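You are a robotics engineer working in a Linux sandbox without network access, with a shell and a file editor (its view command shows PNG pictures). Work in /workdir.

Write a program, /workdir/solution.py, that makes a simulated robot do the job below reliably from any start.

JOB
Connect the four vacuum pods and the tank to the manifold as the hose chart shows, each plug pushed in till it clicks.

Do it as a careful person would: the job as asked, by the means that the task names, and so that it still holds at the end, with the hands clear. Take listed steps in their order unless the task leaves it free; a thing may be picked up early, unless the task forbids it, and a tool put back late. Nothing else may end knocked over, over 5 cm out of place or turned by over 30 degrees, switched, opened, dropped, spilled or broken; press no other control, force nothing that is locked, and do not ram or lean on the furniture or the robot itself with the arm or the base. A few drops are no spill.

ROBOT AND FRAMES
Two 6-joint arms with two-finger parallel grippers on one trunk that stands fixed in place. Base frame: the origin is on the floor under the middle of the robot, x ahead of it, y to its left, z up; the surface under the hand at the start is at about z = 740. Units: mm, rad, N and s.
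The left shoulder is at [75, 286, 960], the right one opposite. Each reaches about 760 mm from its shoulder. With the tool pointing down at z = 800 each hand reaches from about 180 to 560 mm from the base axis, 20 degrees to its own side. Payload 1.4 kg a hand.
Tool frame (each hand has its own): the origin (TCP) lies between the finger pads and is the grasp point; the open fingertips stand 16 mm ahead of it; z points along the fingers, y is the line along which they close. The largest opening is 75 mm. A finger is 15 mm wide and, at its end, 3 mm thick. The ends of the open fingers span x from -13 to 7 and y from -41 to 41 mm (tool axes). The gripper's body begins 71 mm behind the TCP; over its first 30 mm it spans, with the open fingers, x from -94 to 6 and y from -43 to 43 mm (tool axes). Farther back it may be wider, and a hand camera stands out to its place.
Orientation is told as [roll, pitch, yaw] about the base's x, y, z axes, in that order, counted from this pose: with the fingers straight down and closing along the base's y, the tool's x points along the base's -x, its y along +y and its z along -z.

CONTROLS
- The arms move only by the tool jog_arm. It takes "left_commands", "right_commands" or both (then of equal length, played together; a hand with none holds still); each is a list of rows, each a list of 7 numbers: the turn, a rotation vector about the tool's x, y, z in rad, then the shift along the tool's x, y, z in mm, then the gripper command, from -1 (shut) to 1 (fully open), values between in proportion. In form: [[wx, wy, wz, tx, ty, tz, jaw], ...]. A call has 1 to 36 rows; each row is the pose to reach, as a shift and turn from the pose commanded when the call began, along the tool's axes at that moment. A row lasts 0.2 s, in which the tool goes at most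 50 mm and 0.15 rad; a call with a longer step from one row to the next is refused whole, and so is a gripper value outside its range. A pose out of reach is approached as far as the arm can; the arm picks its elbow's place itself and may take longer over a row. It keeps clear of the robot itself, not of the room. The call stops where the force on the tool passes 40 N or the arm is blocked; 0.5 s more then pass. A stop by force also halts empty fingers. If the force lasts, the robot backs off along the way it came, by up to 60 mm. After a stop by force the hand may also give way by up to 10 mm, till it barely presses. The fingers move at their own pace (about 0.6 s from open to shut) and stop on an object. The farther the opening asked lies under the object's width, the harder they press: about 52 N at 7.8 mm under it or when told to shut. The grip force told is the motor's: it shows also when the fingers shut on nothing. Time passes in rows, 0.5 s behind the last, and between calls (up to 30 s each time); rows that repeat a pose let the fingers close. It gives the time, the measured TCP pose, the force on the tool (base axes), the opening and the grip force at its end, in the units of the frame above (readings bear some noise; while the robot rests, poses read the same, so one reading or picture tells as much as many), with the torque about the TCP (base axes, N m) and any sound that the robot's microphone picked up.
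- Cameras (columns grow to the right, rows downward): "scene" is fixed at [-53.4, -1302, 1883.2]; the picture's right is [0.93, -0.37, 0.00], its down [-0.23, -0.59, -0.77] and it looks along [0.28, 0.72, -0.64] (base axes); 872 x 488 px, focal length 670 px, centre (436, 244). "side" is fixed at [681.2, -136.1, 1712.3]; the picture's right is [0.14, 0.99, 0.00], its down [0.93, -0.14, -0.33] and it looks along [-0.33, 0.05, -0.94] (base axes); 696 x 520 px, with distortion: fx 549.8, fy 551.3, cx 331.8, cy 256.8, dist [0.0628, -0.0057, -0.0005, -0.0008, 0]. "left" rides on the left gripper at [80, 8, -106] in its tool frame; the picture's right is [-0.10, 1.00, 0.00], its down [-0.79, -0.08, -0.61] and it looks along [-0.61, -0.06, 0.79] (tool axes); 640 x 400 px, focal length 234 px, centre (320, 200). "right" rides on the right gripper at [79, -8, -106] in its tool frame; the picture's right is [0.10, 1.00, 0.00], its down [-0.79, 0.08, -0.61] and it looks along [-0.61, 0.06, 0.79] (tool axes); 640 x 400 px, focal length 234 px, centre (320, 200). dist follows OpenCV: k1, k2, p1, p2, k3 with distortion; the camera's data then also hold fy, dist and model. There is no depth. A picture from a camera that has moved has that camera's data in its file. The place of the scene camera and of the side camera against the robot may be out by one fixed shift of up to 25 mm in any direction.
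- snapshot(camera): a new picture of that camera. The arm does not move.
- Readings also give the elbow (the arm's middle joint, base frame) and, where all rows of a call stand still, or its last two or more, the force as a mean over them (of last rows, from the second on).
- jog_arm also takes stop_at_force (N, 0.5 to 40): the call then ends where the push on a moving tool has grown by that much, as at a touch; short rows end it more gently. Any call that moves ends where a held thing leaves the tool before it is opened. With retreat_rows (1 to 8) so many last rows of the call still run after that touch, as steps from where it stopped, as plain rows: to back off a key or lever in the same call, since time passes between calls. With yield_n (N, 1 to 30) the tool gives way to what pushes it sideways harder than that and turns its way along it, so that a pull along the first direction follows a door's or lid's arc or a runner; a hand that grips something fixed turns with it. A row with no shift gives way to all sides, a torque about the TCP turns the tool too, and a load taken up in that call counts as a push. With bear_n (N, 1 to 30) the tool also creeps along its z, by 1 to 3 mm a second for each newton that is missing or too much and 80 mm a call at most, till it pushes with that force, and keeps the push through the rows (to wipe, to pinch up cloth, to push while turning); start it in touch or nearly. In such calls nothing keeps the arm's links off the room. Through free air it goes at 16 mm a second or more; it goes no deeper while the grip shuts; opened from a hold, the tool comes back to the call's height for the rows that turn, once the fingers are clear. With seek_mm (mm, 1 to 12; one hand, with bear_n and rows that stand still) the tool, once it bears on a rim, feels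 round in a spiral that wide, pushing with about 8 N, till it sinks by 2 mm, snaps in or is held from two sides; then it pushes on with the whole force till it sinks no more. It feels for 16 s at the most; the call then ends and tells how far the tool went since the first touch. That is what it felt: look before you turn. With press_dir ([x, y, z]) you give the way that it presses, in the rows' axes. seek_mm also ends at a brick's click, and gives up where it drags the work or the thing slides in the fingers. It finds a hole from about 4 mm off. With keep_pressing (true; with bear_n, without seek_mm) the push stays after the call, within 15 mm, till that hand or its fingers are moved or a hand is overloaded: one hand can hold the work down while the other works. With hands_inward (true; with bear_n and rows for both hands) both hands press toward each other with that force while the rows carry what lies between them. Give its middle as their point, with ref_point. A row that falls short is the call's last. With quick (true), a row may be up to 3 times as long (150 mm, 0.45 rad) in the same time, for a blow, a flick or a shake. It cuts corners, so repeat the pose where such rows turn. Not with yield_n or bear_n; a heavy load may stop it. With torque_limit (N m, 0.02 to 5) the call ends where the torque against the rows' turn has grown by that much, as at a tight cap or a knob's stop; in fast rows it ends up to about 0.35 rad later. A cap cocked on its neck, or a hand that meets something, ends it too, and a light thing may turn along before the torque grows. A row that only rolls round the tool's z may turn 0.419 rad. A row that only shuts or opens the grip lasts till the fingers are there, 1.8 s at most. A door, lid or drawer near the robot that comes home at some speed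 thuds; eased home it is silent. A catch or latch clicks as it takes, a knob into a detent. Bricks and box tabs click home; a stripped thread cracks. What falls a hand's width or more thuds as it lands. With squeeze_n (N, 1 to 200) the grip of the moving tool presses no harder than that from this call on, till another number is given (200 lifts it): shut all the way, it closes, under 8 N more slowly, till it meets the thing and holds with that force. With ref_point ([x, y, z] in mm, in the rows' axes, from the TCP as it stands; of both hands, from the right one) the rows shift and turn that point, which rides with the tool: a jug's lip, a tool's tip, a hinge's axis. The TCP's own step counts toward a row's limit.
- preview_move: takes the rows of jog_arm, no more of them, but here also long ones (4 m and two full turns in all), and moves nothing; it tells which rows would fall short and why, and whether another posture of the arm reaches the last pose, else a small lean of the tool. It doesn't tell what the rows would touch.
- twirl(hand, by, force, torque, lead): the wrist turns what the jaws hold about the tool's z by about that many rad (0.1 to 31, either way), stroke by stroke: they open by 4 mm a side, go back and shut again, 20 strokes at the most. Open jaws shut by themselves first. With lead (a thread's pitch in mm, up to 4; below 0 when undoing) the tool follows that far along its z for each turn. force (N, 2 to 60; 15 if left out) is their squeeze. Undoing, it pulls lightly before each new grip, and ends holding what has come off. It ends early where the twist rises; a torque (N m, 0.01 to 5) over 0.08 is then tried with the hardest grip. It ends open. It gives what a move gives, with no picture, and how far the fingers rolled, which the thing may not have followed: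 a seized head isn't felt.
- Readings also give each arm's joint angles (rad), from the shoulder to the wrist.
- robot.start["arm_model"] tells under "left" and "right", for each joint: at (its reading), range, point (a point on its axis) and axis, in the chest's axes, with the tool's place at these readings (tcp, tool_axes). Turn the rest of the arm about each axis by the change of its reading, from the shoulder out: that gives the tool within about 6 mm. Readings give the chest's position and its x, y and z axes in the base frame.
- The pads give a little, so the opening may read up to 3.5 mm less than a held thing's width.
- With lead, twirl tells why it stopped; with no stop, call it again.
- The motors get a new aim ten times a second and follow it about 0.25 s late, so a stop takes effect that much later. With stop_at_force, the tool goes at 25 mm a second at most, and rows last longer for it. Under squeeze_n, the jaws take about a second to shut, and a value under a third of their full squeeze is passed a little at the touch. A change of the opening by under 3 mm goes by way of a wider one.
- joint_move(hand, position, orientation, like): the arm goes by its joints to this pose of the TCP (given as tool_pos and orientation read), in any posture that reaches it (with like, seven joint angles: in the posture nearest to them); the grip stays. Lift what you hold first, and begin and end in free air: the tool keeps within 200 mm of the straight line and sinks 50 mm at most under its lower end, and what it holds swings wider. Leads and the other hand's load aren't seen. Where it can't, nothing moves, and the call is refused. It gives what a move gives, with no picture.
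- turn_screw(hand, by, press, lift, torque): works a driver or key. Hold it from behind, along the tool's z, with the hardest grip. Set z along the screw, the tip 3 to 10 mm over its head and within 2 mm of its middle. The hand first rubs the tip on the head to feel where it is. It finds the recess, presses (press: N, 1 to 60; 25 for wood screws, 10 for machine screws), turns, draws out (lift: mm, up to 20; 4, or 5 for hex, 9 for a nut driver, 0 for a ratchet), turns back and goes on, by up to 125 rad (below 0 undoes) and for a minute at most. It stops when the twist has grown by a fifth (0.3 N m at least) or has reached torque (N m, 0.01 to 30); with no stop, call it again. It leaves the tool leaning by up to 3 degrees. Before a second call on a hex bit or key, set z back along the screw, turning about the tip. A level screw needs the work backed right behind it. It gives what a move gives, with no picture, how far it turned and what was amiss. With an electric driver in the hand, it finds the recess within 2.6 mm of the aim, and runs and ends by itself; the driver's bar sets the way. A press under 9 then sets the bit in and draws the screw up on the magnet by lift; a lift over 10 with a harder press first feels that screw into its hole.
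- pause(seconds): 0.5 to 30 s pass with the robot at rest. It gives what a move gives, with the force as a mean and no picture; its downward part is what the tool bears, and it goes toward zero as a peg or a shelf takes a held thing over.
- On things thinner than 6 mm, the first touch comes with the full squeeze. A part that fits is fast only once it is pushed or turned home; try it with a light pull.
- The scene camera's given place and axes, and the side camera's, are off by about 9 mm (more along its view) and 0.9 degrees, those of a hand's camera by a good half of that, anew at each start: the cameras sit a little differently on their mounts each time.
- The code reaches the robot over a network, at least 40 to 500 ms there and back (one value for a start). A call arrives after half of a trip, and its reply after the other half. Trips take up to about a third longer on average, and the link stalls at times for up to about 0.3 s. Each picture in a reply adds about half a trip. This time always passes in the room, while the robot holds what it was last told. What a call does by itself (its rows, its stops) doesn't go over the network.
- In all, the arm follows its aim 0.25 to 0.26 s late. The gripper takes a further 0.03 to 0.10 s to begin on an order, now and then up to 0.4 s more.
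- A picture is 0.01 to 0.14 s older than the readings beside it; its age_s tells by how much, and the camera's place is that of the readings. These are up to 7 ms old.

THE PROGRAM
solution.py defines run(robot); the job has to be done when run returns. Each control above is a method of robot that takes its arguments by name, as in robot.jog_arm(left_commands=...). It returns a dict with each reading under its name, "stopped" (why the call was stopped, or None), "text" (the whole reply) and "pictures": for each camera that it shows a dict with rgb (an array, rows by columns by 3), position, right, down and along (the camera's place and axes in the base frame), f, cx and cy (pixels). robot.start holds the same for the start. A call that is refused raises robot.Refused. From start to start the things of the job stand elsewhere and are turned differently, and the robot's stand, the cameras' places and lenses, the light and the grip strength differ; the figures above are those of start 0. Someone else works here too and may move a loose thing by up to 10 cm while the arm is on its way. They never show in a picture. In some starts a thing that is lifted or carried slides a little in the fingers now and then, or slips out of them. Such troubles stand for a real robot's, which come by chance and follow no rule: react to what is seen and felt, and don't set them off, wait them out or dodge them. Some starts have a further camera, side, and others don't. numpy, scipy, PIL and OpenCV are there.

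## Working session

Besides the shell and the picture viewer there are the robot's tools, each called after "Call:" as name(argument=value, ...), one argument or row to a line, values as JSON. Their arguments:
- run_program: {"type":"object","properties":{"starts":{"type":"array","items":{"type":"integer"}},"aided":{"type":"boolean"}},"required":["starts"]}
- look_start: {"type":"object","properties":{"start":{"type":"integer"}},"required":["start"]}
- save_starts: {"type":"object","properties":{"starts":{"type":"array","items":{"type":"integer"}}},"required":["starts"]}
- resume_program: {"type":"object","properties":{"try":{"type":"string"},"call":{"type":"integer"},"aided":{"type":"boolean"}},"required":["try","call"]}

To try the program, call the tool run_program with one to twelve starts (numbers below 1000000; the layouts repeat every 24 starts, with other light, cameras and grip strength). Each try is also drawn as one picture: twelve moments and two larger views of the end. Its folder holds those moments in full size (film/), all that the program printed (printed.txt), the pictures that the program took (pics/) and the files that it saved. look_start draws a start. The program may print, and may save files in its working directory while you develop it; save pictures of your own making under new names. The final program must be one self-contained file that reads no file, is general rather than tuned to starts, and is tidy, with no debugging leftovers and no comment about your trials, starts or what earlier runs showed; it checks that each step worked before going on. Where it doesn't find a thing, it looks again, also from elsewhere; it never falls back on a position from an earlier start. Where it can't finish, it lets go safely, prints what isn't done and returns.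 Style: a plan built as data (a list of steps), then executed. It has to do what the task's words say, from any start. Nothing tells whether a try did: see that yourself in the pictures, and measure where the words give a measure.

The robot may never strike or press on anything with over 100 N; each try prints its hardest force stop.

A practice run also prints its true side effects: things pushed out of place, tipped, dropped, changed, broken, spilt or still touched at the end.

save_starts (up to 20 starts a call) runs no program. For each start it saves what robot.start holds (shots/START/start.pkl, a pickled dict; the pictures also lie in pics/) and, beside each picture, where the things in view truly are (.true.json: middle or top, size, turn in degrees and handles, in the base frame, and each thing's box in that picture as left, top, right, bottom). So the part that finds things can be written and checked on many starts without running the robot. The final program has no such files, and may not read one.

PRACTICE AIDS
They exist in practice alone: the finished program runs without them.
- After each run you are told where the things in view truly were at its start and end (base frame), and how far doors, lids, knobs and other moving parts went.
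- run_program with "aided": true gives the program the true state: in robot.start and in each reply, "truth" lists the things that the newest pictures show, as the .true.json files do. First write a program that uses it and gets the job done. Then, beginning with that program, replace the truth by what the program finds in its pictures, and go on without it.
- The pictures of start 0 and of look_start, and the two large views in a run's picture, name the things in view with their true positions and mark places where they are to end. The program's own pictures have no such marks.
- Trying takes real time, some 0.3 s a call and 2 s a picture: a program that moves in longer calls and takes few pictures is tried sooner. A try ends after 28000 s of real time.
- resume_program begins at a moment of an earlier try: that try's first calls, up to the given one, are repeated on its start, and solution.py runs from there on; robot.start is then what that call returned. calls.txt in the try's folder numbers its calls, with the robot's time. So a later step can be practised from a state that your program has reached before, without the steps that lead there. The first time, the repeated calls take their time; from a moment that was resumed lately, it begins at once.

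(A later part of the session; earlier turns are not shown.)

```bash
cd /workdir && cat src/a_head.py src/b_arm.py
```

```text
"""Connects the vacuum pods and the tank to the manifold as the hose chart shows.

Units are mm, rad and N, in the robot's base frame unless a name says otherwise.
"""
from collections import Counter, namedtuple
from itertools import permutations, product

import cv2
import numpy as np
from scipy.spatial.transform import Rotation

SIDES = {"right": -1, "left": 1}
UP = np.array([0.0, 0.0, 1.0])
TABLE = 740.0


def unit(v):
    return v / np.linalg.norm(v, axis=-1, keepdims=True)


def turn(vector):
    return cv2.Rodrigues(np.asarray(vector, float))[0]


def turn_of(matrix):
    return cv2.Rodrigues(np.ascontiguousarray(matrix))[0].ravel()


def euler(roll, pitch, yaw):
    return turn([0, 0, yaw]) @ turn([0, pitch, 0]) @ turn([roll, 0, 0])


def wrap(angle):
    return (angle + np.pi) % (2 * np.pi) - np.pi


def heading(yaw):
    return np.array([np.cos(yaw), np.sin(yaw), 0.0])


# ---------------------------------------------------------------- arms

JOINTS = [0, 1, 3, 4, 5, 6]
FINGERS_DOWN = np.diag([-1.0, 1.0, -1.0])
PLAY = np.array([0.8, 4, 2, 10, 8, 8]) * 1e-3  # dead band of each joint's friction
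BACKLASH = np.array([2.7, 1.3, 0.25, 0.45, 1.5, 0]) * 1e-3  # by which each link trails its motor
STILL = np.array([0.3, 0.4, 0.4, 1, 1, 3]) * 1e-3  # turns too small to be worth crossing it
GIVE = np.array([4, 4, 4, 85, 85, 85]) * 1e-3  # rad per N m that each joint yields
SAG = 0.07  # no free joint rests farther than this from its aim
WIDE_OPEN = 75.0


def tool_axes(yaw, tilt, roll=0.0):
    """Axes of a tool whose fingers lean by `tilt` from straight down toward `yaw`."""
    return euler(roll, -tilt, yaw) @ FINGERS_DOWN


def tool_angles(axes):
    roll, pitch, yaw = Rotation.from_matrix(axes @ FINGERS_DOWN).as_euler("xyz")
    return np.array([yaw, -pitch, roll])


class Chain:
    """Forward and inverse kinematics of one arm."""

    def __init__(self, start, side):
        model = start["arm_model"][side]
        chest, origin = np.array(start["chest axes"]).T, np.array(start["chest position"])
        self.at = np.array(model["at"])[JOINTS]
        self.low, self.high = np.array(model["range"])[JOINTS].T
        self.points = np.array(model["point"])[JOINTS] @ chest.T + origin
        self.axes = unit(np.array(model["axis"])[JOINTS] @ chest.T)
        self.tcp = chest @ model["tcp"] + origin
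        self.tool = Rotation.from_matrix(chest @ np.array(model["tool_axes"]).T).as_matrix()

    def solve(self, q):
        """The tool's place, axes and Jacobian at joint angles q."""
        rot, shift, axes, points = np.eye(3), np.zeros(3), [], []
        for axis, point, angle in zip(self.axes, self.points, q - self.at):
            axes.append(rot @ axis)
            points.append(rot @ point + shift)
            rot = rot @ turn(axis * angle)
            shift = points[-1] - rot @ point
        place, axes = rot @ self.tcp + shift, np.array(axes)
        return place, rot @ self.tool, np.vstack([np.cross(axes, place - points).T, axes.T])

    def pose(self, q):
        return self.solve(q)[:2]

    def angles(self, place, axes, q, margin=0.0):
        """Joint angles near q for a pose, and by how much they miss it."""
        scale = np.repeat([1.0, 200.0], 3)
        for _ in range(30):
            here, here_axes, jacobian = self.solve(q)
            error = scale * np.r_[place - here, turn_of(axes @ here_axes.T)]
            if np.abs(error).max() < 0.01:
                break
            jacobian = jacobian * scale[:, None]
            step = np.linalg.solve(jacobian.T @ jacobian + 25 * np.eye(6), jacobian.T @ error)
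            q = np.clip(q + step * min(1, 0.4 / np.abs(step).max()), self.low + margin, self.high - margin)
        return q, np.linalg.norm(error)

    def reaches(self, pose):
        """Whether the pose lies well inside the arm's range, elbow up."""
        axes = tool_axes(*pose[3:])
        wrist = pose[:3] - 200 * axes[:, 2] - self.points[0]
        swing = np.arctan2(wrist[1], wrist[0])
        if abs(swing) > 1.75 or abs(swing - pose[3]) > 2.5:
            return False
        guess = np.array([swing, 0.5, 1.8, 0.6, 1.57, np.clip(swing - pose[3], -2, 2)])
        return self.angles(pose[:3], axes, guess, margin=np.array([0.1, 0.1, 0.2, 0.06, 0.2, 0.1]))[1] < 1


class Arm:
    """One arm: what it reads, what it was last told, and where its camera is said to sit."""

    def __init__(self, start, side):
        self.side, self.chain = side, Chain(start, side)
        self.motors, self.lag = np.array(start[f"{side}_joint angles"])[JOINTS], np.zeros(6)
        self.q = self.gap = None
        self.read(start)
        self.aim, self.slack, self.opening = self.q, np.zeros(6), WIDE_OPEN
        picture, (place, axes) = start["pictures"][side], self.chain.pose(self.q)
        camera = Rotation.from_matrix(np.array([picture["right"], picture["down"], picture["along"]]).T)
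        self.camera_place, self.camera_axes = (picture["position"] - place) @ axes, axes.T @ camera.as_matrix()
        self.white = bench_white(picture["rgb"])

    def read(self, reply):
        axes = euler(*reply[f"{self.side}_orientation"]) @ FINGERS_DOWN
        rough = np.array(reply[f"{self.side}_joint angles"])[JOINTS]
        motors = self.chain.angles(np.array(reply[f"{self.side}_tool_pos"]), axes, rough, margin=-0.2)[0]
        self.motors, self.lag = motors, np.clip(self.lag + motors - self.motors, -BACKLASH, BACKLASH)
        self.q = motors - self.lag
        self.gap = reply[f"{self.side}_finger_gap"]

    def lead(self, postures):
        """The aims that bring the links through these postures in spite of sag, friction and backlash."""
        aims, q, aim, slack, lag = [], self.q, self.aim, self.slack, self.lag
        for posture in postures:
            sense = np.sign(posture - q) * (np.abs(posture - q) > STILL)
            way, take_up = (posture - q) * np.abs(sense), (BACKLASH * sense - lag) * np.abs(sense)
            step = way + take_up + 0.8 * (PLAY * sense - slack) * np.abs(sense)
            q, aim, slack, lag = q + way, aim + step, np.clip(slack + step, -PLAY, PLAY), lag + take_up
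            self.motors = np.where(np.abs(q - postures[-1]) > 0.012, q, self.motors)
            aims.append(aim)
        return aims

    def in_steps(self, aims):
        """The aims, with others put between where one row would be too long."""
        steps = []
        for last, aim in zip([self.aim] + aims, aims):
            (a, a_axes), (b, b_axes) = self.chain.pose(last), self.chain.pose(aim)
            count = int(max(np.linalg.norm(b - a) / 48, np.linalg.norm(turn_of(b_axes @ a_axes.T)) / 0.142)) + 1
            steps += [last + (aim - last) * (k + 1) / count for k in range(count)]
        return steps

    def rows(self, aims):
        """The rows of one jog_arm call for these aims, which count as told from now on."""
        origin, origin_axes = self.chain.pose(self.aim)
        rows = []
        for aim in aims:
            place, axes = self.chain.pose(aim)
            row = np.r_[turn_of(origin_axes.T @ axes), (place - origin) @ origin_axes, 2 * self.opening / WIDE_OPEN - 1]
            rows.append(row.tolist())
            self.aim, self.slack = aim, np.clip(self.slack + aim - self.aim, -PLAY, PLAY)
        return rows
```

```bash
cd /workdir && cat src/c_view.py src/d_map.py
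```

```text
# ---------------------------------------------------------------- pictures

HUES = {"red": 2, "yellow": 52, "green": 133, "blue": 219}
FAINT = {"red": 0.26, "yellow": 0.3, "green": 0.15, "blue": 0.26, "black": 0.2}  # the least ink of a hose
COLOURS = [*HUES, "black"]
FINGERTIP = np.array([6.5, 1.55, 15.5])  # rear corner of a fingertip, y counted from its pad
FINGER = np.array([(x, y, z) for xs, ys, z in (((-5, 6.5), (1.2, 3.5), 15.5), ((-33, 6.5), (1.2, 12), -20),
                                               ((-66, 6.5), (1.2, 24), -45), ((-90, 6.5), (1.2, 30), -68))
                   for x in xs for y in ys], float)
PALM = np.array([(x, y, z) for x in (-94, 8) for y in (-62, 62) for z in (-68, -125)], float)


def sample(image, pixels):
    """Image values at sub-pixel places; NaN outside the picture."""
    grid = pixels.reshape(-1, pixels.shape[-2], 2).astype(np.float32)
    values = cv2.remap(np.ascontiguousarray(image), grid, None, cv2.INTER_LINEAR, borderMode=cv2.BORDER_CONSTANT, borderValue=[np.nan] * 4)
    return values.reshape(pixels.shape[:-1] + image.shape[2:])


def bench_white(rgb):
    """The colour of the bare bench in a picture that looks down on it."""
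    pixels = rgb[:160:3, ::3].reshape(-1, 3).astype(np.float32)
    return np.median(pixels[pixels.min(1) >= np.median(pixels.min(1))], axis=0)


class View:
    """A hand camera's picture, scaled so that the bench is white, and where it was taken."""

    def __init__(self, picture, arm):
        self.arm, self.q, self.gap = arm, arm.q, arm.gap
        self.rgb = picture["rgb"].astype(np.float32) / arm.white
        self.hue, self.saturation, self.value = cv2.split(cv2.cvtColor(self.rgb, cv2.COLOR_RGB2HSV))
        self.chroma = self.saturation * self.value
        self.focus = picture["f"]
        self.centre = np.array([picture["cx"], picture["cy"]]) - 0.5
        self.place = self.axes = self.tool_place = self.tool_axes = self.blind = None
        self.inks, self.shares, self.stacks, self.ports = {}, {}, {}, []

    @property
    def eye(self):
        """The camera's place in the tool's frame."""
        return (self.place - self.tool_place) @ self.tool_axes

    def project(self, points):
        local = (points - self.place) @ self.axes
        return local[..., :2] / np.maximum(local[..., 2:], 1) * self.focus + self.centre

    def rays(self, pixels):
        flat = (pixels - self.centre) / self.focus
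        return np.concatenate([flat, np.ones_like(flat[..., :1])], -1) @ self.axes.T

    def on_plane(self, pixels, point, normal):
        """Where the pixels' rays meet a plane; NaN where they don't."""
        rays = self.rays(pixels)
        reach = ((point - self.place) @ normal) / (rays @ normal + 1e-12)
        return self.place + rays * np.where(reach > 0, reach, np.nan)[..., None]

    def at(self, image, points):
        """Image values where the points show; NaN behind the gripper."""
        pixels = self.project(points)
        values = sample(image, pixels)
        values[~(sample(self.blind, pixels) < 0.5)] = np.nan
        return values

    def in_hand(self, image, points):
        """Image values at points given in the tool's frame."""
        return sample(image, self.project(self.tool_place + points @ self.tool_axes.T))

    def fingertips(self):
        return self.tool_place + ((FINGERTIP + [0, self.gap / 2, 0]) * [[1, -1, 1], [1, 1, 1]]) @ self.tool_axes.T

    def mask_gripper(self):
        """Marks the pixels that the hand itself covers."""
        self.blind = np.zeros(self.value.shape, np.float32)
        fingers = [(FINGER + [0, self.gap / 2, 0]) * [1, side, 1] for side in (-1, 1)]
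        for part in [f[k:k + 8] for f in fingers for k in (0, 4, 8)] + [PALM]:
            pixels = self.project(self.tool_place + part @ self.tool_axes.T)
            cv2.fillConvexPoly(self.blind, cv2.convexHull(pixels.round().astype(np.int32)), 1)
        self.blind = cv2.dilate(self.blind, np.ones((3, 3)))
        self.blind[[0, -1]] = self.blind[:, [0, -1]] = 1

    def ink(self, colour):
        """How strongly each pixel has this hose colour: 0 on the bench, about 0.4 on a plug."""
        if colour not in self.inks:
            if colour == "black":
                wide = cv2.copyMakeBorder(cv2.blur(self.value, (5, 5)), *[30] * 4, cv2.BORDER_REPLICATE)
                ground = cv2.morphologyEx(wide, cv2.MORPH_CLOSE, np.ones((55, 55)))[30:-30, 30:-30]
                shade = self.value / np.clip(ground, 0.1, 1.1)
                self.inks[colour] = np.clip(0.8 - shade, 0, 0.45) * np.clip(3 - self.chroma / 0.04, 0, 1) * (ground > 0.4)
            else:
                self.inks[colour] = self.chroma * (np.abs((self.hue - HUES[colour] + 180) % 360 - 180) < 19)
        return self.inks[colour]

    def share(self, colour):
        """How much of each pixel a thing of this hose colour fills, from 0 to 1."""
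        if colour not in self.shares:
            ink = self.ink(colour)
            if colour == "black":
                self.shares[colour] = np.clip(2.4 * ink + 0.12, 0, 1) * (ink > 0)
            else:
                full = cv2.dilate(ink, np.ones((5, 5)))
                self.shares[colour] = np.clip(ink / np.maximum(full, 0.01), 0, 1) * (full > FAINT[colour])
        return self.shares[colour]

    def layers(self, colour):
        """The ink of a colour, and how much of each pixel the other hoses fill."""
        if colour not in self.stacks:
            others = [np.clip(2 * self.ink(other) / FAINT[other] - 1.4, 0, 1) for other in COLOURS if other != colour]
            self.stacks[colour] = np.dstack([self.ink(colour), np.max(others, axis=0)])
        return self.stacks[colour]


def find_fingertips(views):
    """Pixels of the open fingers' tips, from pictures in which only the background differs."""
    view, value = views[-1], np.max([np.minimum(view.value, 0.9) for view in views], axis=0)
    solid = cv2.morphologyEx((value < 0.5).astype(np.uint8), cv2.MORPH_OPEN, np.ones((9, 9)))
    found = []
    for u, v in view.project(view.fingertips()).astype(int):
        rows, columns = np.nonzero(solid[v - 25:v + 50, u - 35:u + 35])
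        if not len(rows):
            return None
        u, v = int(columns[rows == rows.min()].mean()) + u - 35, rows.min() + v - 25
        patch = value[v - 22:v + 1, u - 14:u + 15]
        ground, finger = 0.85 * np.percentile(patch, 70), 1.2 * np.percentile(patch, 2)
        cover = np.clip((ground - patch) / max(ground - finger, 0.1), 0, 1)
        width = cover.sum(1)
        above = np.nonzero(width < 2)[0]
        if not len(above) or above[-1] > 19:
            return None
        k = above[-1]
        across = cover[k + 1:k + 3].sum(0)
        found.append([u - 14 + across @ np.arange(29) / across.sum(), v - 22 + k + (2 - width[k]) / (width[k + 1] - width[k])])
    return np.array(found)


def find_holes(view, face, normal, scales):
    """Pixels of the dark holes in brass nuts on the plane of the fixtures' faces."""
    red = cv2.GaussianBlur(view.rgb[..., 0], (0, 0), 1.2)
    rows, columns = np.nonzero((red == cv2.erode(red, np.ones((5, 5)))) & (red < 0.65) & (view.blind == 0))
    points = view.on_plane(np.c_[columns, rows].astype(float), face, normal)
    points = points[(np.abs(points[:, 2] - face[2]) < 90) & (np.linalg.norm(points - view.place, axis=1) < 620)]
    if not len(points):
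        return np.zeros((0, 2))
    across = np.cross(UP, normal)
    angles = np.arange(12) * np.pi / 6
    circle = np.outer(np.cos(angles), across) + np.outer(np.sin(angles), UP)
    disc = np.vstack([radius * circle for radius in np.arange(0.5, 5.6, 0.5)])
    area = np.linalg.norm(disc, axis=1)

    def around(image, middles, radius):
        """Values on a ring; those across it stand in for any that a finger hides."""
        values = view.at(image, middles[:, None] + radius * circle)
        return np.nan_to_num(np.where(np.isnan(values), np.roll(values, 6, axis=1), values))

    holes = []
    for scale in scales:
        near = points[around(red, points, 7 * scale).min(1) > sample(red, view.project(points)[None])[0]]
        for _ in range(5):
            if len(near):
                level = view.at(red, near[:, None] + scale * disc)
                weight = np.clip(np.percentile(level, 55, axis=1)[:, None] - level, 0, None) * area + 1e-9
                near = (near + scale * (weight @ disc) / weight.sum(1)[:, None])[np.isfinite(weight).all(1)]
        if not len(near):
            continue
        ring, core = around(view.rgb, near, 7 * scale), around(view.rgb[..., 0], near, 1.2 * scale).mean(1)
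        brass = (ring[..., 0] - ring[..., 2]) / np.maximum(ring[..., 0], 0.2)
        golden = np.abs(np.median(ring[..., 1] / np.maximum(ring[..., 0], 0.01), axis=1) - 0.82) < 0.13
        score = np.minimum(np.percentile(brass, 15, axis=1), 1 - core / np.maximum(np.percentile(ring[..., 0], 15, axis=1), 0.1))
        holes += [(s, p) for s, p in zip(score[golden], view.project(near[golden])) if s > 0.2]
    kept = []
    for _, pixel in sorted(holes, key=lambda hole: -hole[0]):
        if all(np.linalg.norm(pixel - other) > 6 for other in kept):
            kept.append(pixel)
    return np.array(kept).reshape(-1, 2)


# ---------------------------------------------------------------- the fixtures and the arms' errors

# The ports from the robot's left to its right, as they stand and as the chart draws them,
# with their places along the row.
PORTS = {"POD 1": 320, "POD 2": 215, "A": 90, "B": 45, "C": 0, "D": -45, "IN": -90,
         "POD 3": -195, "POD 4": -295, "TANK": -395}
MANIFOLD = ("A", "B", "C", "D", "IN")
PORT_HEIGHT = TABLE + 31


class Map:
    """Kalman filter over each arm's errors and the place of the row of ports.

    An arm has 18 states: fixed joint offsets, joint offsets that wander with the posture,
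    and the shift and turn of the camera on its mount. The row has three: x, y and yaw.
    """

    BASE = {"right": 0, "left": 18}
    WANDER = 0.004

    def __init__(self):
        arm = [0.03] * 6 + [self.WANDER] * 6 + [3.5, 3.5, 7] + [0.01] * 3
        self.state = np.r_[np.zeros(36), 500, 0, 0]
        self.cov = np.diag(np.square(arm + arm + [80, 200, 0.03]))
        self.last_posture = {}
        self.row_found = False
        self.filled = set()

    @property
    def open_ports(self):
        return [name for name in PORTS if name not in self.filled]

    @property
    def yaw(self):
        return self.state[38]

    @property
    def inward(self):
        return heading(self.yaw)

    def depth(self, point):
        """How far a point lies beyond the line of the ports."""
        return (point - self.port("C")) @ self.inward

    def port(self, name):
        return self.ports([name])[0]

    def ports(self, names, state=None):
        x, y, yaw = (self.state if state is None else state)[36:]
        return [x, y, PORT_HEIGHT] + np.outer([PORTS[name] for name in names], heading(yaw + np.pi / 2))

    def offsets(self, side):
        base = self.BASE[side]
        return self.state[base:base + 6] + self.state[base + 6:base + 12]

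    def moved(self, side, q):
        """Lets the wandering offsets fade by how far the arm went since its last picture."""
        way = np.linalg.norm(q - self.last_posture.get(side, q))
        self.last_posture[side] = q
        keep, part = 0.93 * np.exp(-way / 1.5), np.arange(6) + self.BASE[side] + 6
        self.state[part] *= keep
        self.cov[part] *= keep
        self.cov[:, part] *= keep
        self.cov[part, part] += (1 - keep ** 2) * self.WANDER ** 2

    def place(self, view, state):
        """Sets the view's pose; returns how the camera's shift and turn depend on the state."""
        arm, base = view.arm, self.BASE[view.arm.side]
        errors = state[base:base + 18]
        view.tool_place, view.tool_axes, jacobian = arm.chain.solve(view.q + errors[:6] + errors[6:12])
        lever = view.tool_axes @ (arm.camera_place + arm.camera_axes @ errors[12:15])
        view.place, view.axes = view.tool_place + lever, view.tool_axes @ turn(errors[15:]) @ arm.camera_axes
        jacobian[:3] += np.cross(jacobian[3:].T, lever).T
        slope = np.zeros((6, len(state)))
        slope[:, base:base + 12] = np.hstack([jacobian, jacobian])
        slope[:3, base + 12:base + 15] = view.tool_axes @ arm.camera_axes
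        slope[3:, base + 15:base + 18] = view.tool_axes
        return slope

    @staticmethod
    def pixel_slopes(view, camera_slope, points):
        """How the points' pixels depend on the state through the camera, and on the points."""
        local = (points - view.place) @ view.axes
        by_point = np.array([view.focus / max(z, 1) * np.array([[1, 0, -x / z], [0, 1, -y / z]]) @ view.axes.T
                             for x, y, z in local])
        by_state = [a @ (np.cross(p - view.place, camera_slope[3:].T).T - camera_slope[:3]) for a, p in zip(by_point, points)]
        return np.array(by_state), by_point

    def predict_ports(self, view, state, names):
        camera_slope = self.place(view, state)
        points = self.ports(names, state)
        slopes, by_point = self.pixel_slopes(view, camera_slope, points)
        slopes[:, :, 36:38] = by_point[:, :, :2]
        slopes[:, :, 38] = np.einsum("kij,kj->ki", by_point, np.cross(UP, points - [*state[36:38], 0]))
        return view.project(points), slopes

    def predict_tips(self, view, state):
        camera_slope = self.place(view, state)
        base = self.BASE[view.arm.side]
        camera_slope[:, base:base + 12] = 0
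        return view.project(view.fingertips()), self.pixel_slopes(view, camera_slope, view.fingertips())[0]

    def update(self, predict, pixels, noise, state):
        """Takes in measured pixels, iterating from a first guess of the state."""
        for _ in range(5):
            expected, slopes = predict(state)
            slopes = slopes.reshape(-1, len(state))
            spread = slopes @ self.cov @ slopes.T + np.diag(np.repeat(noise, 2) ** 2)
            gain = np.linalg.solve(spread, slopes @ self.cov).T
            state = self.state + gain @ ((pixels - expected).ravel() + slopes @ (state - self.state))
        cov = self.cov - gain @ spread @ gain.T
        self.state, self.cov = state, (cov + cov.T) / 2

    def see_fingertips(self, views):
        """Finds how the camera sits against the fingers."""
        self.place(views[-1], self.state)
        tips = find_fingertips(views)
        if tips is not None:
            self.update(lambda state: self.predict_tips(views[-1], state), tips, [0.35, 0.35], self.state)
        return tips is not None

    def match(self, view, state, names, holes, first):
        """Grows one pairing of a port and a hole into the likeliest set of pairings."""
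        expected, slopes = self.predict_ports(view, state, names)
        expected = expected + slopes @ (self.state - state)
        slopes = slopes.reshape(-1, len(state))
        cov = slopes @ self.cov @ slopes.T + np.eye(len(slopes)) * (0.8 if self.row_found else 2.0) ** 2
        pairs, total, count = [], 0.0, len(names)
        while True:
            blocks = cov.reshape(count, 2, count, 2)[range(count), :, range(count)] + 1e-6 * np.eye(2)
            miss = holes - expected[:, None]
            misfit = np.einsum("khi,kij,khj->kh", miss, np.linalg.inv(blocks), miss)
            gain = 8 - 0.5 * np.log(np.abs(np.linalg.det(blocks)))[:, None] - 0.5 * misfit
            gain[misfit > 16] = -np.inf
            for port, hole in pairs:
                gain[port], gain[:, hole] = -np.inf, -np.inf
            port, hole = np.unravel_index(gain.argmax(), gain.shape) if pairs else first
            if gain[port, hole] == -np.inf:
                return total, pairs
            pairs.append((port, hole))
            total += gain[port, hole]
            link = cov[:, 2 * port:2 * port + 2] @ np.linalg.inv(blocks[port])
            expected = expected + (link @ miss[port, hole]).reshape(-1, 2)
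            cov = cov - link @ cov[2 * port:2 * port + 2]

    def see(self, view, names):
        """Places a new view, with the help of those named open ports that show; returns their names."""
        self.moved(view.arm.side, view.q)
        self.place(view, self.state)
        view.mask_gripper()
        seen = self.see_ports(view, names) if names else []
        self.place(view, self.state)
        return seen

    def see_ports(self, view, names):
        face, inward = self.port("C"), self.inward
        holes = find_holes(view, face, inward, (1.0,) if self.row_found else (0.8, 1.0, 1.25))
        if not len(holes):
            return []
        points = view.on_plane(holes, face, UP)
        expected = view.project(self.ports(names))
        guesses = []
        for port, hole in np.ndindex(len(names), len(holes)):
            state = self.state.copy()
            if self.row_found and np.linalg.norm(expected[port] - holes[hole]) > 70:
                continue
            if not self.row_found:
                if not 300 < points[hole, 0] < 750:
                    continue
                state[36:38] += (points[hole] - self.port(names[port]))[:2]
            guesses.append((*self.match(view, state, names, holes, (port, hole)), state))
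        guesses.sort(key=lambda guess: -guess[0])
        if not guesses or len(guesses[0][1]) < (1 if self.row_found else 6):
            return []
        score, pairs, state = guesses[0]
        rivals = [other for other, other_pairs, _ in guesses if other_pairs and not set(other_pairs) & set(pairs)]
        if score < max(rivals, default=-1.0) + 3:
            return []
        seen = [names[port] for port, _ in pairs]
        ranges = np.linalg.norm(self.ports(seen, state) - view.place, axis=1)
        self.update(lambda guess: self.predict_ports(view, guess, seen), holes[[hole for _, hole in pairs]],
                    0.25 + 0.3 * view.focus / ranges, state)
        self.row_found = True
        return seen
```

```bash
cd /workdir && cat src/e_plug.py src/f_chart.py src/g_body.py
```

```text
# ---------------------------------------------------------------- plugs

PLUG = np.array([13.2, 7.05, 7.05])  # half sizes of a plug's body; its x points along the pin
PIN_TIP = 22.8
FERRULE = 5.4  # radius of the metal cone behind the body
ROUNDING = 2.0
LYING = TABLE + 7.4
HOSE_LEVEL = TABLE + 5
HOSE_LENGTH = 480.0
CREDIBLE = 0.57  # a bare hose is seldom more like a plug than this
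CORNERS = np.array([(x, y, z) for x in (-1, 1) for y in (-1, 1) for z in (-1, 1)]) * (PLUG - ROUNDING)
# Points by which a plug is known: on its flanks and ends, along body and ferrule, and where its hose may run.
RIM = np.array([(x, y, 0) for y in (-5, 5) for x in (-10, -5, 0, 5, 10)] + [(x, y, 0) for x in (11.2, -11.2) for y in (-4.5, 0, 4.5)])
RIM_NORMALS = np.repeat([(0, -1, 0), (0, 1, 0), (1, 0, 0), (-1, 0, 0)], [5, 5, 3, 3], axis=0)
SPINE = np.array([(x, 0, 3) for x in (-8, -4, 0, 4, 8, -16.5, -18.5)])
TRAIL = np.array([(x, y, -2) for y in np.linspace(-16, 16, 9) for x in (-28, -35, -42)])


class Plug(namedtuple("Plug", "colour place axes fit")):
    """A plug's pose, and the part of its outline that the pictures bear out."""

    @property
    def yaw(self):
        return np.arctan2(self.axes[1, 0], self.axes[0, 0])

    @property
    def tip(self):
        return self.at([PIN_TIP, 0, 0])

    def at(self, offsets):
        return self.place + offsets @ self.axes.T


class Piece(Plug):
    """A short piece of a hose; its x points along the hose toward the end in question."""


def outline(eye, place, axes):
    """Points along a plug's outline as seen from the eye, and the outward normals there."""
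    corners, sight = place + CORNERS @ axes.T, unit(place - eye)
    across = unit(np.cross(sight, [0.3, 0.5, 0.8]))
    local = (corners - eye) @ np.array([across, np.cross(sight, across), sight]).T
    hull = corners[cv2.convexHull((1000 * local[:, :2] / local[:, 2:]).astype(np.float32), returnPoints=False).ravel()]
    points, normals = [], []
    for a, b in zip(hull, np.roll(hull, -1, axis=0)):
        normal = np.cross(unit(a - eye), b - a)
        count = int(np.linalg.norm(normal) / 1.2) + 1
        normal = unit(normal + 1e-9) * np.sign(normal @ (a - place))
        points.append(a + np.outer((np.arange(count) + 0.5) / count, b - a) + ROUNDING * normal)
        normals.append(np.tile(normal, (count, 1)))
    points, normals = np.vstack(points), np.vstack(normals)
    rear = place - PLUG[0] * axes[:, 0]
    behind, aside, above = (eye - rear) @ axes
    if behind > 0:
        return points, normals
    # Seen from behind, the ferrule hides a part of the outline, and its rim takes that part's place.
    ferrule = rear - np.outer([0, 4, 8, 12], axes[:, 0])
    free = np.linalg.norm(np.cross(points[:, None] - ferrule, sight), axis=2).min(1) > FERRULE + 0.5
    arc = np.arctan2(above, aside) + np.linspace(-1, 1, 10)
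    radial = np.c_[0 * arc, np.cos(arc), np.sin(arc)] @ axes.T
    inward = unit(np.cross(np.cross(axes[:, 0], radial), sight))
    return np.vstack([points[free], rear + FERRULE * radial]), np.vstack([normals[free], -inward * np.sign(inward @ axes[:, 0])[:, None]])


def edge_offsets(view, colour, points, normals, span):
    """How far outward the colour's edge lies from each outline point, and whether it shows."""
    steps = np.linspace(-span, span, 25)
    share = view.at(view.share(colour), points[:, None] + normals[:, None] * steps[:, None])
    crossing = (share[:, :-1] >= 0.5) & (share[:, 1:] < 0.5)
    rows = np.arange(len(points))
    nearest = np.argmin(np.where(crossing, np.abs(steps[:-1] + steps[1:]), np.inf), axis=1)
    found = crossing[rows, nearest]
    inner, outer = share[rows, nearest], share[rows, nearest + 1]
    offsets = steps[nearest] + (steps[1] - steps[0]) * (inner - 0.5) / np.where(found, inner - outer, 1)
    return np.where(found, offsets, 0), found, np.isfinite(share[:, 12])


def fit_plug(views, guess, spread, spans=(7, 6, 4, 3, 2.5, 2, 2, 2)):
    """Fits a plug's outline to the views, as placed for the last of them.

    `spread` tells how far the guess may be out: shift and turn in the guess's own axes.
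    Further unknowns are the blur's widening of the outline and a shift of each earlier view.
    """
    weights = np.r_[spread, 0.3, [1.0] * 3 * (len(views) - 1)] ** -2.0
    unknown = np.zeros(len(weights))
    for span in spans:
        place, axes = guess.place + guess.axes @ unknown[:3], guess.axes @ turn(unknown[3:6])
        normal, gradient, agreed, shown = np.diag(weights), -weights * unknown, 0, 0
        for k, view in enumerate(reversed(views)):
            shift = slice(4 + 3 * k, 7 + 3 * k)
            centre = place + (unknown[shift] if k else 0)
            pixel = np.linalg.norm(centre - view.place) / view.focus
            points, normals = outline(view.place, centre, axes)
            offsets, found, visible = edge_offsets(view, guess.colour, points + normals * pixel * unknown[6], normals, span)
            slopes = np.zeros((len(points), len(unknown)))
            slopes[:, :3], slopes[:, 3:6] = normals @ guess.axes, np.cross(points - centre, normals) @ guess.axes
            slopes[:, 6] = pixel
            if k:
                slopes[:, shift] = normals
            trust = found / (1 + (offsets / (span / 5)) ** 2) / (span / 3 * max(pixel, 0.7)) ** 2
            normal += slopes.T @ (slopes * trust[:, None])
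            gradient += slopes.T @ (trust * offsets)
            agreed += np.sum(found & (np.abs(offsets) < max(0.8, 0.8 * pixel)))
            shown += max(visible.sum(), 20)
        unknown += np.linalg.solve(normal, gradient)
    return Plug(guess.colour, guess.place + guess.axes @ unknown[:3], guess.axes @ turn(unknown[3:6]), agreed / shown)


def fit_lying(high, low, plug):
    """Fits a plug to two views. Its hose or another one may hold it a little off the bench."""
    sight = (high.place - plug.place) / (high.place - plug.place)[2]
    fits = [fit_plug([high, low], plug._replace(place=plug.place + height * sight), [10, 10, 4, 0.2, 0.04, 0.2]) for height in (0, 6, 12)]
    return max(fits, key=lambda fit: fit.fit - 0.005 * abs(fit.place[2] - LYING))


def fit_rear(view, held):
    """Shifts a held plug, which shows from behind, so that its ferrule's rim fits the view."""
    arc = np.linspace(0, np.pi, 14)
    rim = np.c_[0 * arc, np.cos(arc), np.sin(arc)]
    pale = np.minimum(view.rgb.min(2), 0.4)
    spread = np.array([3.0, 0.5, 1.3])
    grid = np.stack(np.meshgrid(*[np.linspace(-1, 1, n) for n in (13, 5, 13)]), -1).reshape(-1, 3) * spread
    best = np.zeros(3)
    for reach, width in ((4.5, 0.9), (1.5, 0.7), (0.6, 0.6), (0.2, 0.6)):
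        trials = best + reach * grid
        inner, outer = (view.in_hand(pale, held.at(trials[:, None] + radius * rim - [PLUG[0], 0, 0]))
                        for radius in (FERRULE - width, FERRULE + width))
        steps = np.nan_to_num((inner - outer) / (inner + outer + 0.3)).mean(1)
        score = steps / max(steps.max(), 0.03) - 0.04 * np.log1p((trials / spread) ** 2).sum(1)
        best = trials[score.argmax()]
    return held._replace(place=held.at(best), fit=steps[score.argmax()])


def fit_nose(views, held):
    """Pitches a held plug about its rear end, till its nose is at the first edge beyond its top face."""
    rear, eye = held.at([-PLUG[0], 0, 0]), views[-1].eye
    over = unit(np.cross(unit((held.place - eye) @ held.axes) * [1, 0, 1], [0, 1, 0]))
    nose = np.outer(np.linspace(-4, 4, 7), [0, 1, 0]) + (PLUG - ROUNDING) * [1, 0, 1] + ROUNDING * over + [PLUG[0], 0, 0]
    over = held.axes @ over
    pitches = np.radians(np.arange(-25, 25, 0.25))
    turns = held.axes @ Rotation.from_rotvec(np.outer(-pitches, [0, 1, 0])).as_matrix()
    lines = rear + nose @ turns.transpose(0, 2, 1)
    top = (unit(lines[:, 3] - eye) - unit(held.at(PLUG * [-1, 0, 1]) - eye)) @ over > 0.0165
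    pitches, turns, lines = pitches[top], turns[top], lines[top]
    before, beyond = (np.array([view.in_hand(view.rgb, lines + side * 0.7 * over) for view in views]) for side in (-1, 1))
    changes = np.median((beyond - before) / (np.linalg.norm(beyond + before, axis=-1, keepdims=True) + 0.5), axis=2)
    shading = np.clip(np.median(changes[:, :16], axis=1, keepdims=True), -0.025, 0.025)
    steps = np.sqrt(np.mean(np.sum((changes - shading) ** 2, axis=2), axis=0))
    earlier = np.r_[np.zeros(12), np.maximum.accumulate(steps)[:-12]]
    best = np.argmax(np.log(steps + 0.02) - 1.5 * np.log(np.maximum(earlier, 0.025)) - 0.4 * np.log1p((pitches / 0.06) ** 2))
    return Plug(held.colour, rear + PLUG[0] * turns[best, :, 0], turns[best], min(held.fit, steps[best]))


def fit_held(views, held):
    """The pose, in the tool's frame, of the plug between the fingers, from the views since it last slid."""
    fits = [fit_rear(view, held) for view in views]
    sights = [unit(fit.at([-PLUG[0], 0, 0]) - views[-1].eye) for fit in fits]
    same = [k for k, sight in enumerate(sights) if np.linalg.norm(sight - sights[-1]) < 0.003]
    rear = fits[-1]._replace(place=np.mean([fits[k].place for k in same], axis=0))
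    return fit_nose([views[k] for k in same], rear)._replace(fit=rear.fit)


def hose_shows(views, colour, points, yaws):
    """How well a hose through each point, running at its yaw, fits the views: 1 at best."""
    sides = np.stack([-np.sin(yaws), np.cos(yaws), 0 * yaws], -1)[..., None, :] * np.array([-8.5, -2, 0, 2, 8.5])[:, None]
    ridges = [view.at(view.ink(colour), points[..., None, :] + sides) @ [-0.5, 0.3, 0.4, 0.3, -0.5] for view in views]
    ridge = np.maximum(np.nan_to_num(np.fmax.reduce(ridges), nan=0.03), 0)
    return ridge / (ridge + 0.08)


def follow_hose(views, plug, length, step=8.0):
    """The likeliest course of a plug's hose as rows of x, y, z, yaw and how well it shows."""
    bends = np.array([-0.22, -0.08, 0, 0.08, 0.22])
    start = plug.place - (PLUG[0] + 7) * plug.axes[:, 0]
    paths, scores = np.r_[start[:2], HOSE_LEVEL, plug.yaw + np.pi, 0][None, None], np.zeros(1)
    for _ in range(int(length / step)):
        yaws, scores = (paths[:, -1, 3:4] + bends).ravel(), (scores[:, None] - 3 * bends ** 2).ravel()
        paths = np.repeat(paths, len(bends), axis=0)
        ends = paths[:, -1, :3] + step * np.c_[np.cos(yaws), np.sin(yaws), 0 * yaws]
        shows = hose_shows(views, plug.colour, ends, yaws)
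        order = np.argsort(-scores - shows)
        best = order[np.sort(np.unique(np.c_[ends[order] // 3, yaws[order] // 0.2], axis=0, return_index=True)[1])[:150]]
        paths, scores = np.concatenate([paths, np.c_[ends, yaws, shows][:, None]], axis=1)[best], (scores + shows)[best]
    return paths[0, 1:]


def find_hose(view, piece):
    """The piece of hose that lies nearest to where one was expected, or None."""
    aside, yaws = (grid.ravel() for grid in np.meshgrid(np.arange(-40.0, 41), piece.yaw + np.linspace(-0.5, 0.5, 11)))
    middles = np.r_[piece.place[:2], HOSE_LEVEL] + np.outer(aside, piece.axes[:, 1])
    points = middles[:, None] + np.c_[np.cos(yaws), np.sin(yaws), 0 * yaws][:, None] * np.linspace(-16, 16, 7)[:, None]
    shows = hose_shows([view], piece.colour, points, np.repeat(yaws[:, None], 7, axis=1)).mean(1)
    best = np.argmax(shows - 0.005 * np.abs(aside))
    return Piece(piece.colour, np.r_[middles[best, :2], LYING], euler(0, 0, yaws[best]), shows[best]) if shows[best] > 0.4 else None


def likeness(view, colour, places, yaw):
    """How like the view a plug at each place, pointing at this yaw, would be: about 0.8 at best."""
    axes, sights = euler(0, 0, yaw), unit(places - view.place)[:, None]
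    normals = RIM_NORMALS @ axes.T
    far = np.sum(normals * sights, axis=2, keepdims=True)  # far edges show at the top, near ones at the bottom
    rim, normals = RIM @ axes.T + 5 * np.sign(far) * UP, unit(normals - far * sights)
    offsets = [rim, rim + 5.5 * normals, *(np.tile(part @ axes.T, (len(places), 1, 1)) for part in (SPINE, TRAIL))]
    seen = np.nan_to_num(view.at(view.layers(colour), places[:, None] + np.hstack(offsets)), nan=-1.0).transpose(2, 0, 1)
    inside, outside, body, ferrule, trail = np.split(seen, np.cumsum([len(RIM), len(RIM), 5, 2]), axis=2)
    level = np.maximum(np.sort(body[0])[:, -2, None], 1.5 * FAINT[colour])

    def step(inner, outer):
        """By how much the colour falls off; where something else is in the way, that tells little."""
        fall = np.clip((inner[0] - np.maximum(outer[0], 0)) / level, -0.3, 0.85)
        return fall + np.maximum(inner[1], np.abs(outer[1])) * (0.4 - fall) * np.where(fall > 0.4, 0.5, 1)

    right, left, nose, shoulders = (part.mean(1) for part in np.split(step(inside, outside), [5, 10, 13], axis=1))
    rays = np.split(trail, 9, axis=2)
    hose = np.max([step(rays[k], [np.maximum(rays[k - 2][0], rays[k + 2][0]), 0]).mean(1) for k in range(2, 7)], axis=0)
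    rear = np.maximum(shoulders, step(body[..., :1], ferrule).max(1))
    parts = [np.minimum(right, left), (right + left) / 2, nose, rear, step(body, [0, 0]).mean(1), hose]
    return np.dot([0.12, 0.32, 0.28, 0.1, 0.08, 0.1], parts) - 0.04 * (colour == "black")  # shadows are black too


def spot_plugs(view, colour, wanted):
    """The likeliest plugs of a colour that lie on the bench, at places for which `wanted` holds."""
    grid = np.stack(np.meshgrid(np.arange(162.0, 600, 4), np.arange(-600.0, 600, 4), [LYING]), -1)[:, :, 0]
    inked = cv2.blur(np.nan_to_num(view.at(view.ink(colour), grid)), (3, 3)) > 0.75 * FAINT[colour]
    places = grid[inked & (np.linalg.norm(grid - view.place, axis=2) < 480)]
    places = places[wanted(places)]
    if not len(places):
        return []
    yaws = np.arange(-9, 9) * np.pi / 9
    scores = np.array([likeness(view, colour, places, yaw) for yaw in yaws])
    plugs = []
    while scores.max() > 0.38 and len(plugs) < 3:
        yaw, place = (values[k] for values, k in zip((yaws, places), np.unravel_index(scores.argmax(), scores.shape)))
        scores[:, np.linalg.norm(places - place, axis=1) < 30] = 0
        near = place + list(product(range(-3, 4), range(-3, 4), [0]))
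        fine = {trial: likeness(view, colour, near, trial) for trial in yaw + np.add.outer([0, np.pi], np.linspace(-0.24, 0.24, 7)).ravel()}
        yaw = max(fine, key=lambda trial: fine[trial].max())
        plugs.append(Plug(colour, near[fine[yaw].argmax()], euler(0, 0, yaw), fine[yaw].max()))
    return plugs


def clutter(views, plug):
    """The part of the fingers' room on and beside a plug that other hoses take up."""
    room = np.array([[(x, y, 12 if abs(y) < 8 else 4) for y in range(-18, 19, 2)] for x in range(-14, 9, 2)])
    points = np.r_[plug.place[:2], TABLE] + room @ euler(0, 0, plug.yaw).T
    others = [np.fmin.reduce([view.at(view.share(colour), points) for view in views]) for colour in COLOURS if colour != plug.colour]
    return np.mean(np.nan_to_num(np.max(others, axis=0)) > 0.6)
# ---------------------------------------------------------------- the hose chart


def read_chart(view):
    """Counts the readings of the chart: the colours of the ten lines, in the order of PORTS.

    A cut just under the drawn fixtures crosses every line once, so all cuts are tried.
    """
    readings = Counter()
    height, width = view.value.shape
    for slope in np.arange(-24, 25, 1.5):
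        rgb = cv2.warpAffine(view.rgb, cv2.getRotationMatrix2D((width / 2, height / 4), slope, 1), (width, height * 2 // 3))
        rgb = cv2.blur(rgb, (1, 2))
        paper = cv2.morphologyEx(rgb, cv2.MORPH_CLOSE, np.ones((1, 9)))
        tint = rgb / np.maximum(paper, 0.05)
        ink = 1 - tint.min(2)
        lines = (ink == cv2.dilate(ink, np.ones((1, 5)))) & (ink > 0.13) & (paper.min(2) > 0.5)
        for row in np.nonzero(lines.sum(1) >= len(PORTS))[0]:
            columns = np.nonzero(lines[row])[0][::-1]
            tints = sum(tint[row, np.clip(columns + k, 0, width - 1)] for k in (-1, 0, 1)) / 3
            hue, saturation, value = cv2.cvtColor(tints[None], cv2.COLOR_RGB2HSV)[0].T
            nearest = np.abs((hue[:, None] - [*HUES.values()] + 180) % 360 - 180).argmin(1)
            colours = np.where(saturation * value < 0.5 * (1 - value), COLOURS.index("black"), nearest)
            for first in range(len(columns) - len(PORTS) + 1):
                found, gaps = colours[first:first + len(PORTS)], -np.diff(columns[first:first + len(PORTS)])
                inner, outer = found[2:7], np.r_[found[:2], found[7:]]
                if len(set(inner)) == len(set(outer)) == len(COLOURS) and gaps[2:6].max() < np.r_[gaps[:2], gaps[6:]].min():
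                    readings[tuple(COLOURS[k] for k in found)] += 1
    return readings
# ---------------------------------------------------------------- moving and looking

# A pose is [x, y, z, yaw, tilt, roll] of the TCP, where it truly is according to the map.


def pose_at(place, yaw=0.0, tilt=0.0, roll=0.0):
    return np.r_[place, yaw, tilt, roll]


def shifted(pose, by):
    return pose + np.r_[by, 0, 0, 0]


class Body:
    """Both arms, steered by the map's corrections to their readings."""

    def __init__(self, robot):
        self.robot, self.map = robot, Map()
        self.arms = [Arm(robot.start, side) for side in SIDES]
        self.heard = ""

    def take(self, reply):
        self.heard += str(reply.get("heard") or "")
        for arm in self.arms:
            arm.read(reply)

    def pose(self, arm):
        place, axes = arm.chain.pose(arm.q + self.map.offsets(arm.side))
        return pose_at(place, *tool_angles(axes))

    def play(self, aims, holds=0):
        """Sends each arm through its aims; False if the robot stopped on the way."""
        aims = {arm: arm.in_steps(own) for arm, own in aims.items()}
        count = max(map(len, aims.values())) + holds
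        for first in range(0, count, 36):
            reply = self.robot.jog_arm(**{
                f"{arm.side}_commands": arm.rows([own[min(k, len(own) - 1)] for k in range(first, min(first + 36, count))])
                for arm, own in aims.items()})
            self.take(reply)
            if reply["stopped"] or "out of reach" in reply["text"]:
                log("STOPPED", reply["stopped"] or [(k, v) for k, v in reply.items() if "out of reach" in k], [self.pose(arm) for arm in aims])  #D
                for arm in aims:
                    if reply["stopped"] or f"{arm.side} hand out of reach" in reply["text"]:
                        arm.aim, arm.slack = arm.q, np.zeros(6)
                return False
        return True

    def course(self, arm, waypoints, pace):
        """Joint readings along straight lines through the poses, slowing down at the end."""
        offsets = self.map.offsets(arm.side)
        poses = np.array([self.pose(arm), *waypoints])
        legs = np.diff(poses, axis=0)
        marks = np.r_[0, np.cumsum(np.maximum(np.linalg.norm(legs[:, :3], axis=1) / pace,
                                              np.linalg.norm(legs[:, 3:], axis=1) / 0.12) + 1e-6)]
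        times = marks[-1] - np.r_[np.arange(0.4, marks[-1] - 0.2)[::-1], 0]
        postures = [arm.q + offsets]
        for time in times:
            pose = np.array([np.interp(time, marks, column) for column in poses.T])
            postures.append(arm.chain.angles(pose[:3], tool_axes(*pose[3:]), postures[-1])[0])
        return [q - offsets for q in postures[1:]]

    def travel(self, routes, pace=40.0, holds=2):
        """Takes each arm through its poses; True if all have got to the last one."""
        moved = self.play({arm: arm.lead(self.course(arm, route, pace)) for arm, route in routes.items()}, holds)
        if max(np.linalg.norm(self.miss(arm, route[-1])) for arm, route in routes.items()) > 12: log("MISS", [(arm.side, route[-1], self.miss(arm, route[-1])) for arm, route in routes.items()])  #D
        return moved and all(np.linalg.norm(self.miss(arm, route[-1])) < 25 for arm, route in routes.items())

    def go(self, arm, *waypoints, pace=25.0, holds=1):
        return self.travel({arm: waypoints}, pace, holds)

    def miss(self, arm, pose):
        return (self.pose(arm) - pose)[:3]

    def grip(self, arm, opening):
        arm.opening = opening
        self.play({arm: [arm.aim]})
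        return arm.gap

    def snapshot(self, arm):
        return View(self.robot.snapshot(camera=arm.side)["pictures"][arm.side], arm)

    def look(self, arm, ports=()):
        view = self.snapshot(arm)
        view.ports = self.map.see(view, list(ports))
        keep_view(view, self)  #D
        return view
```

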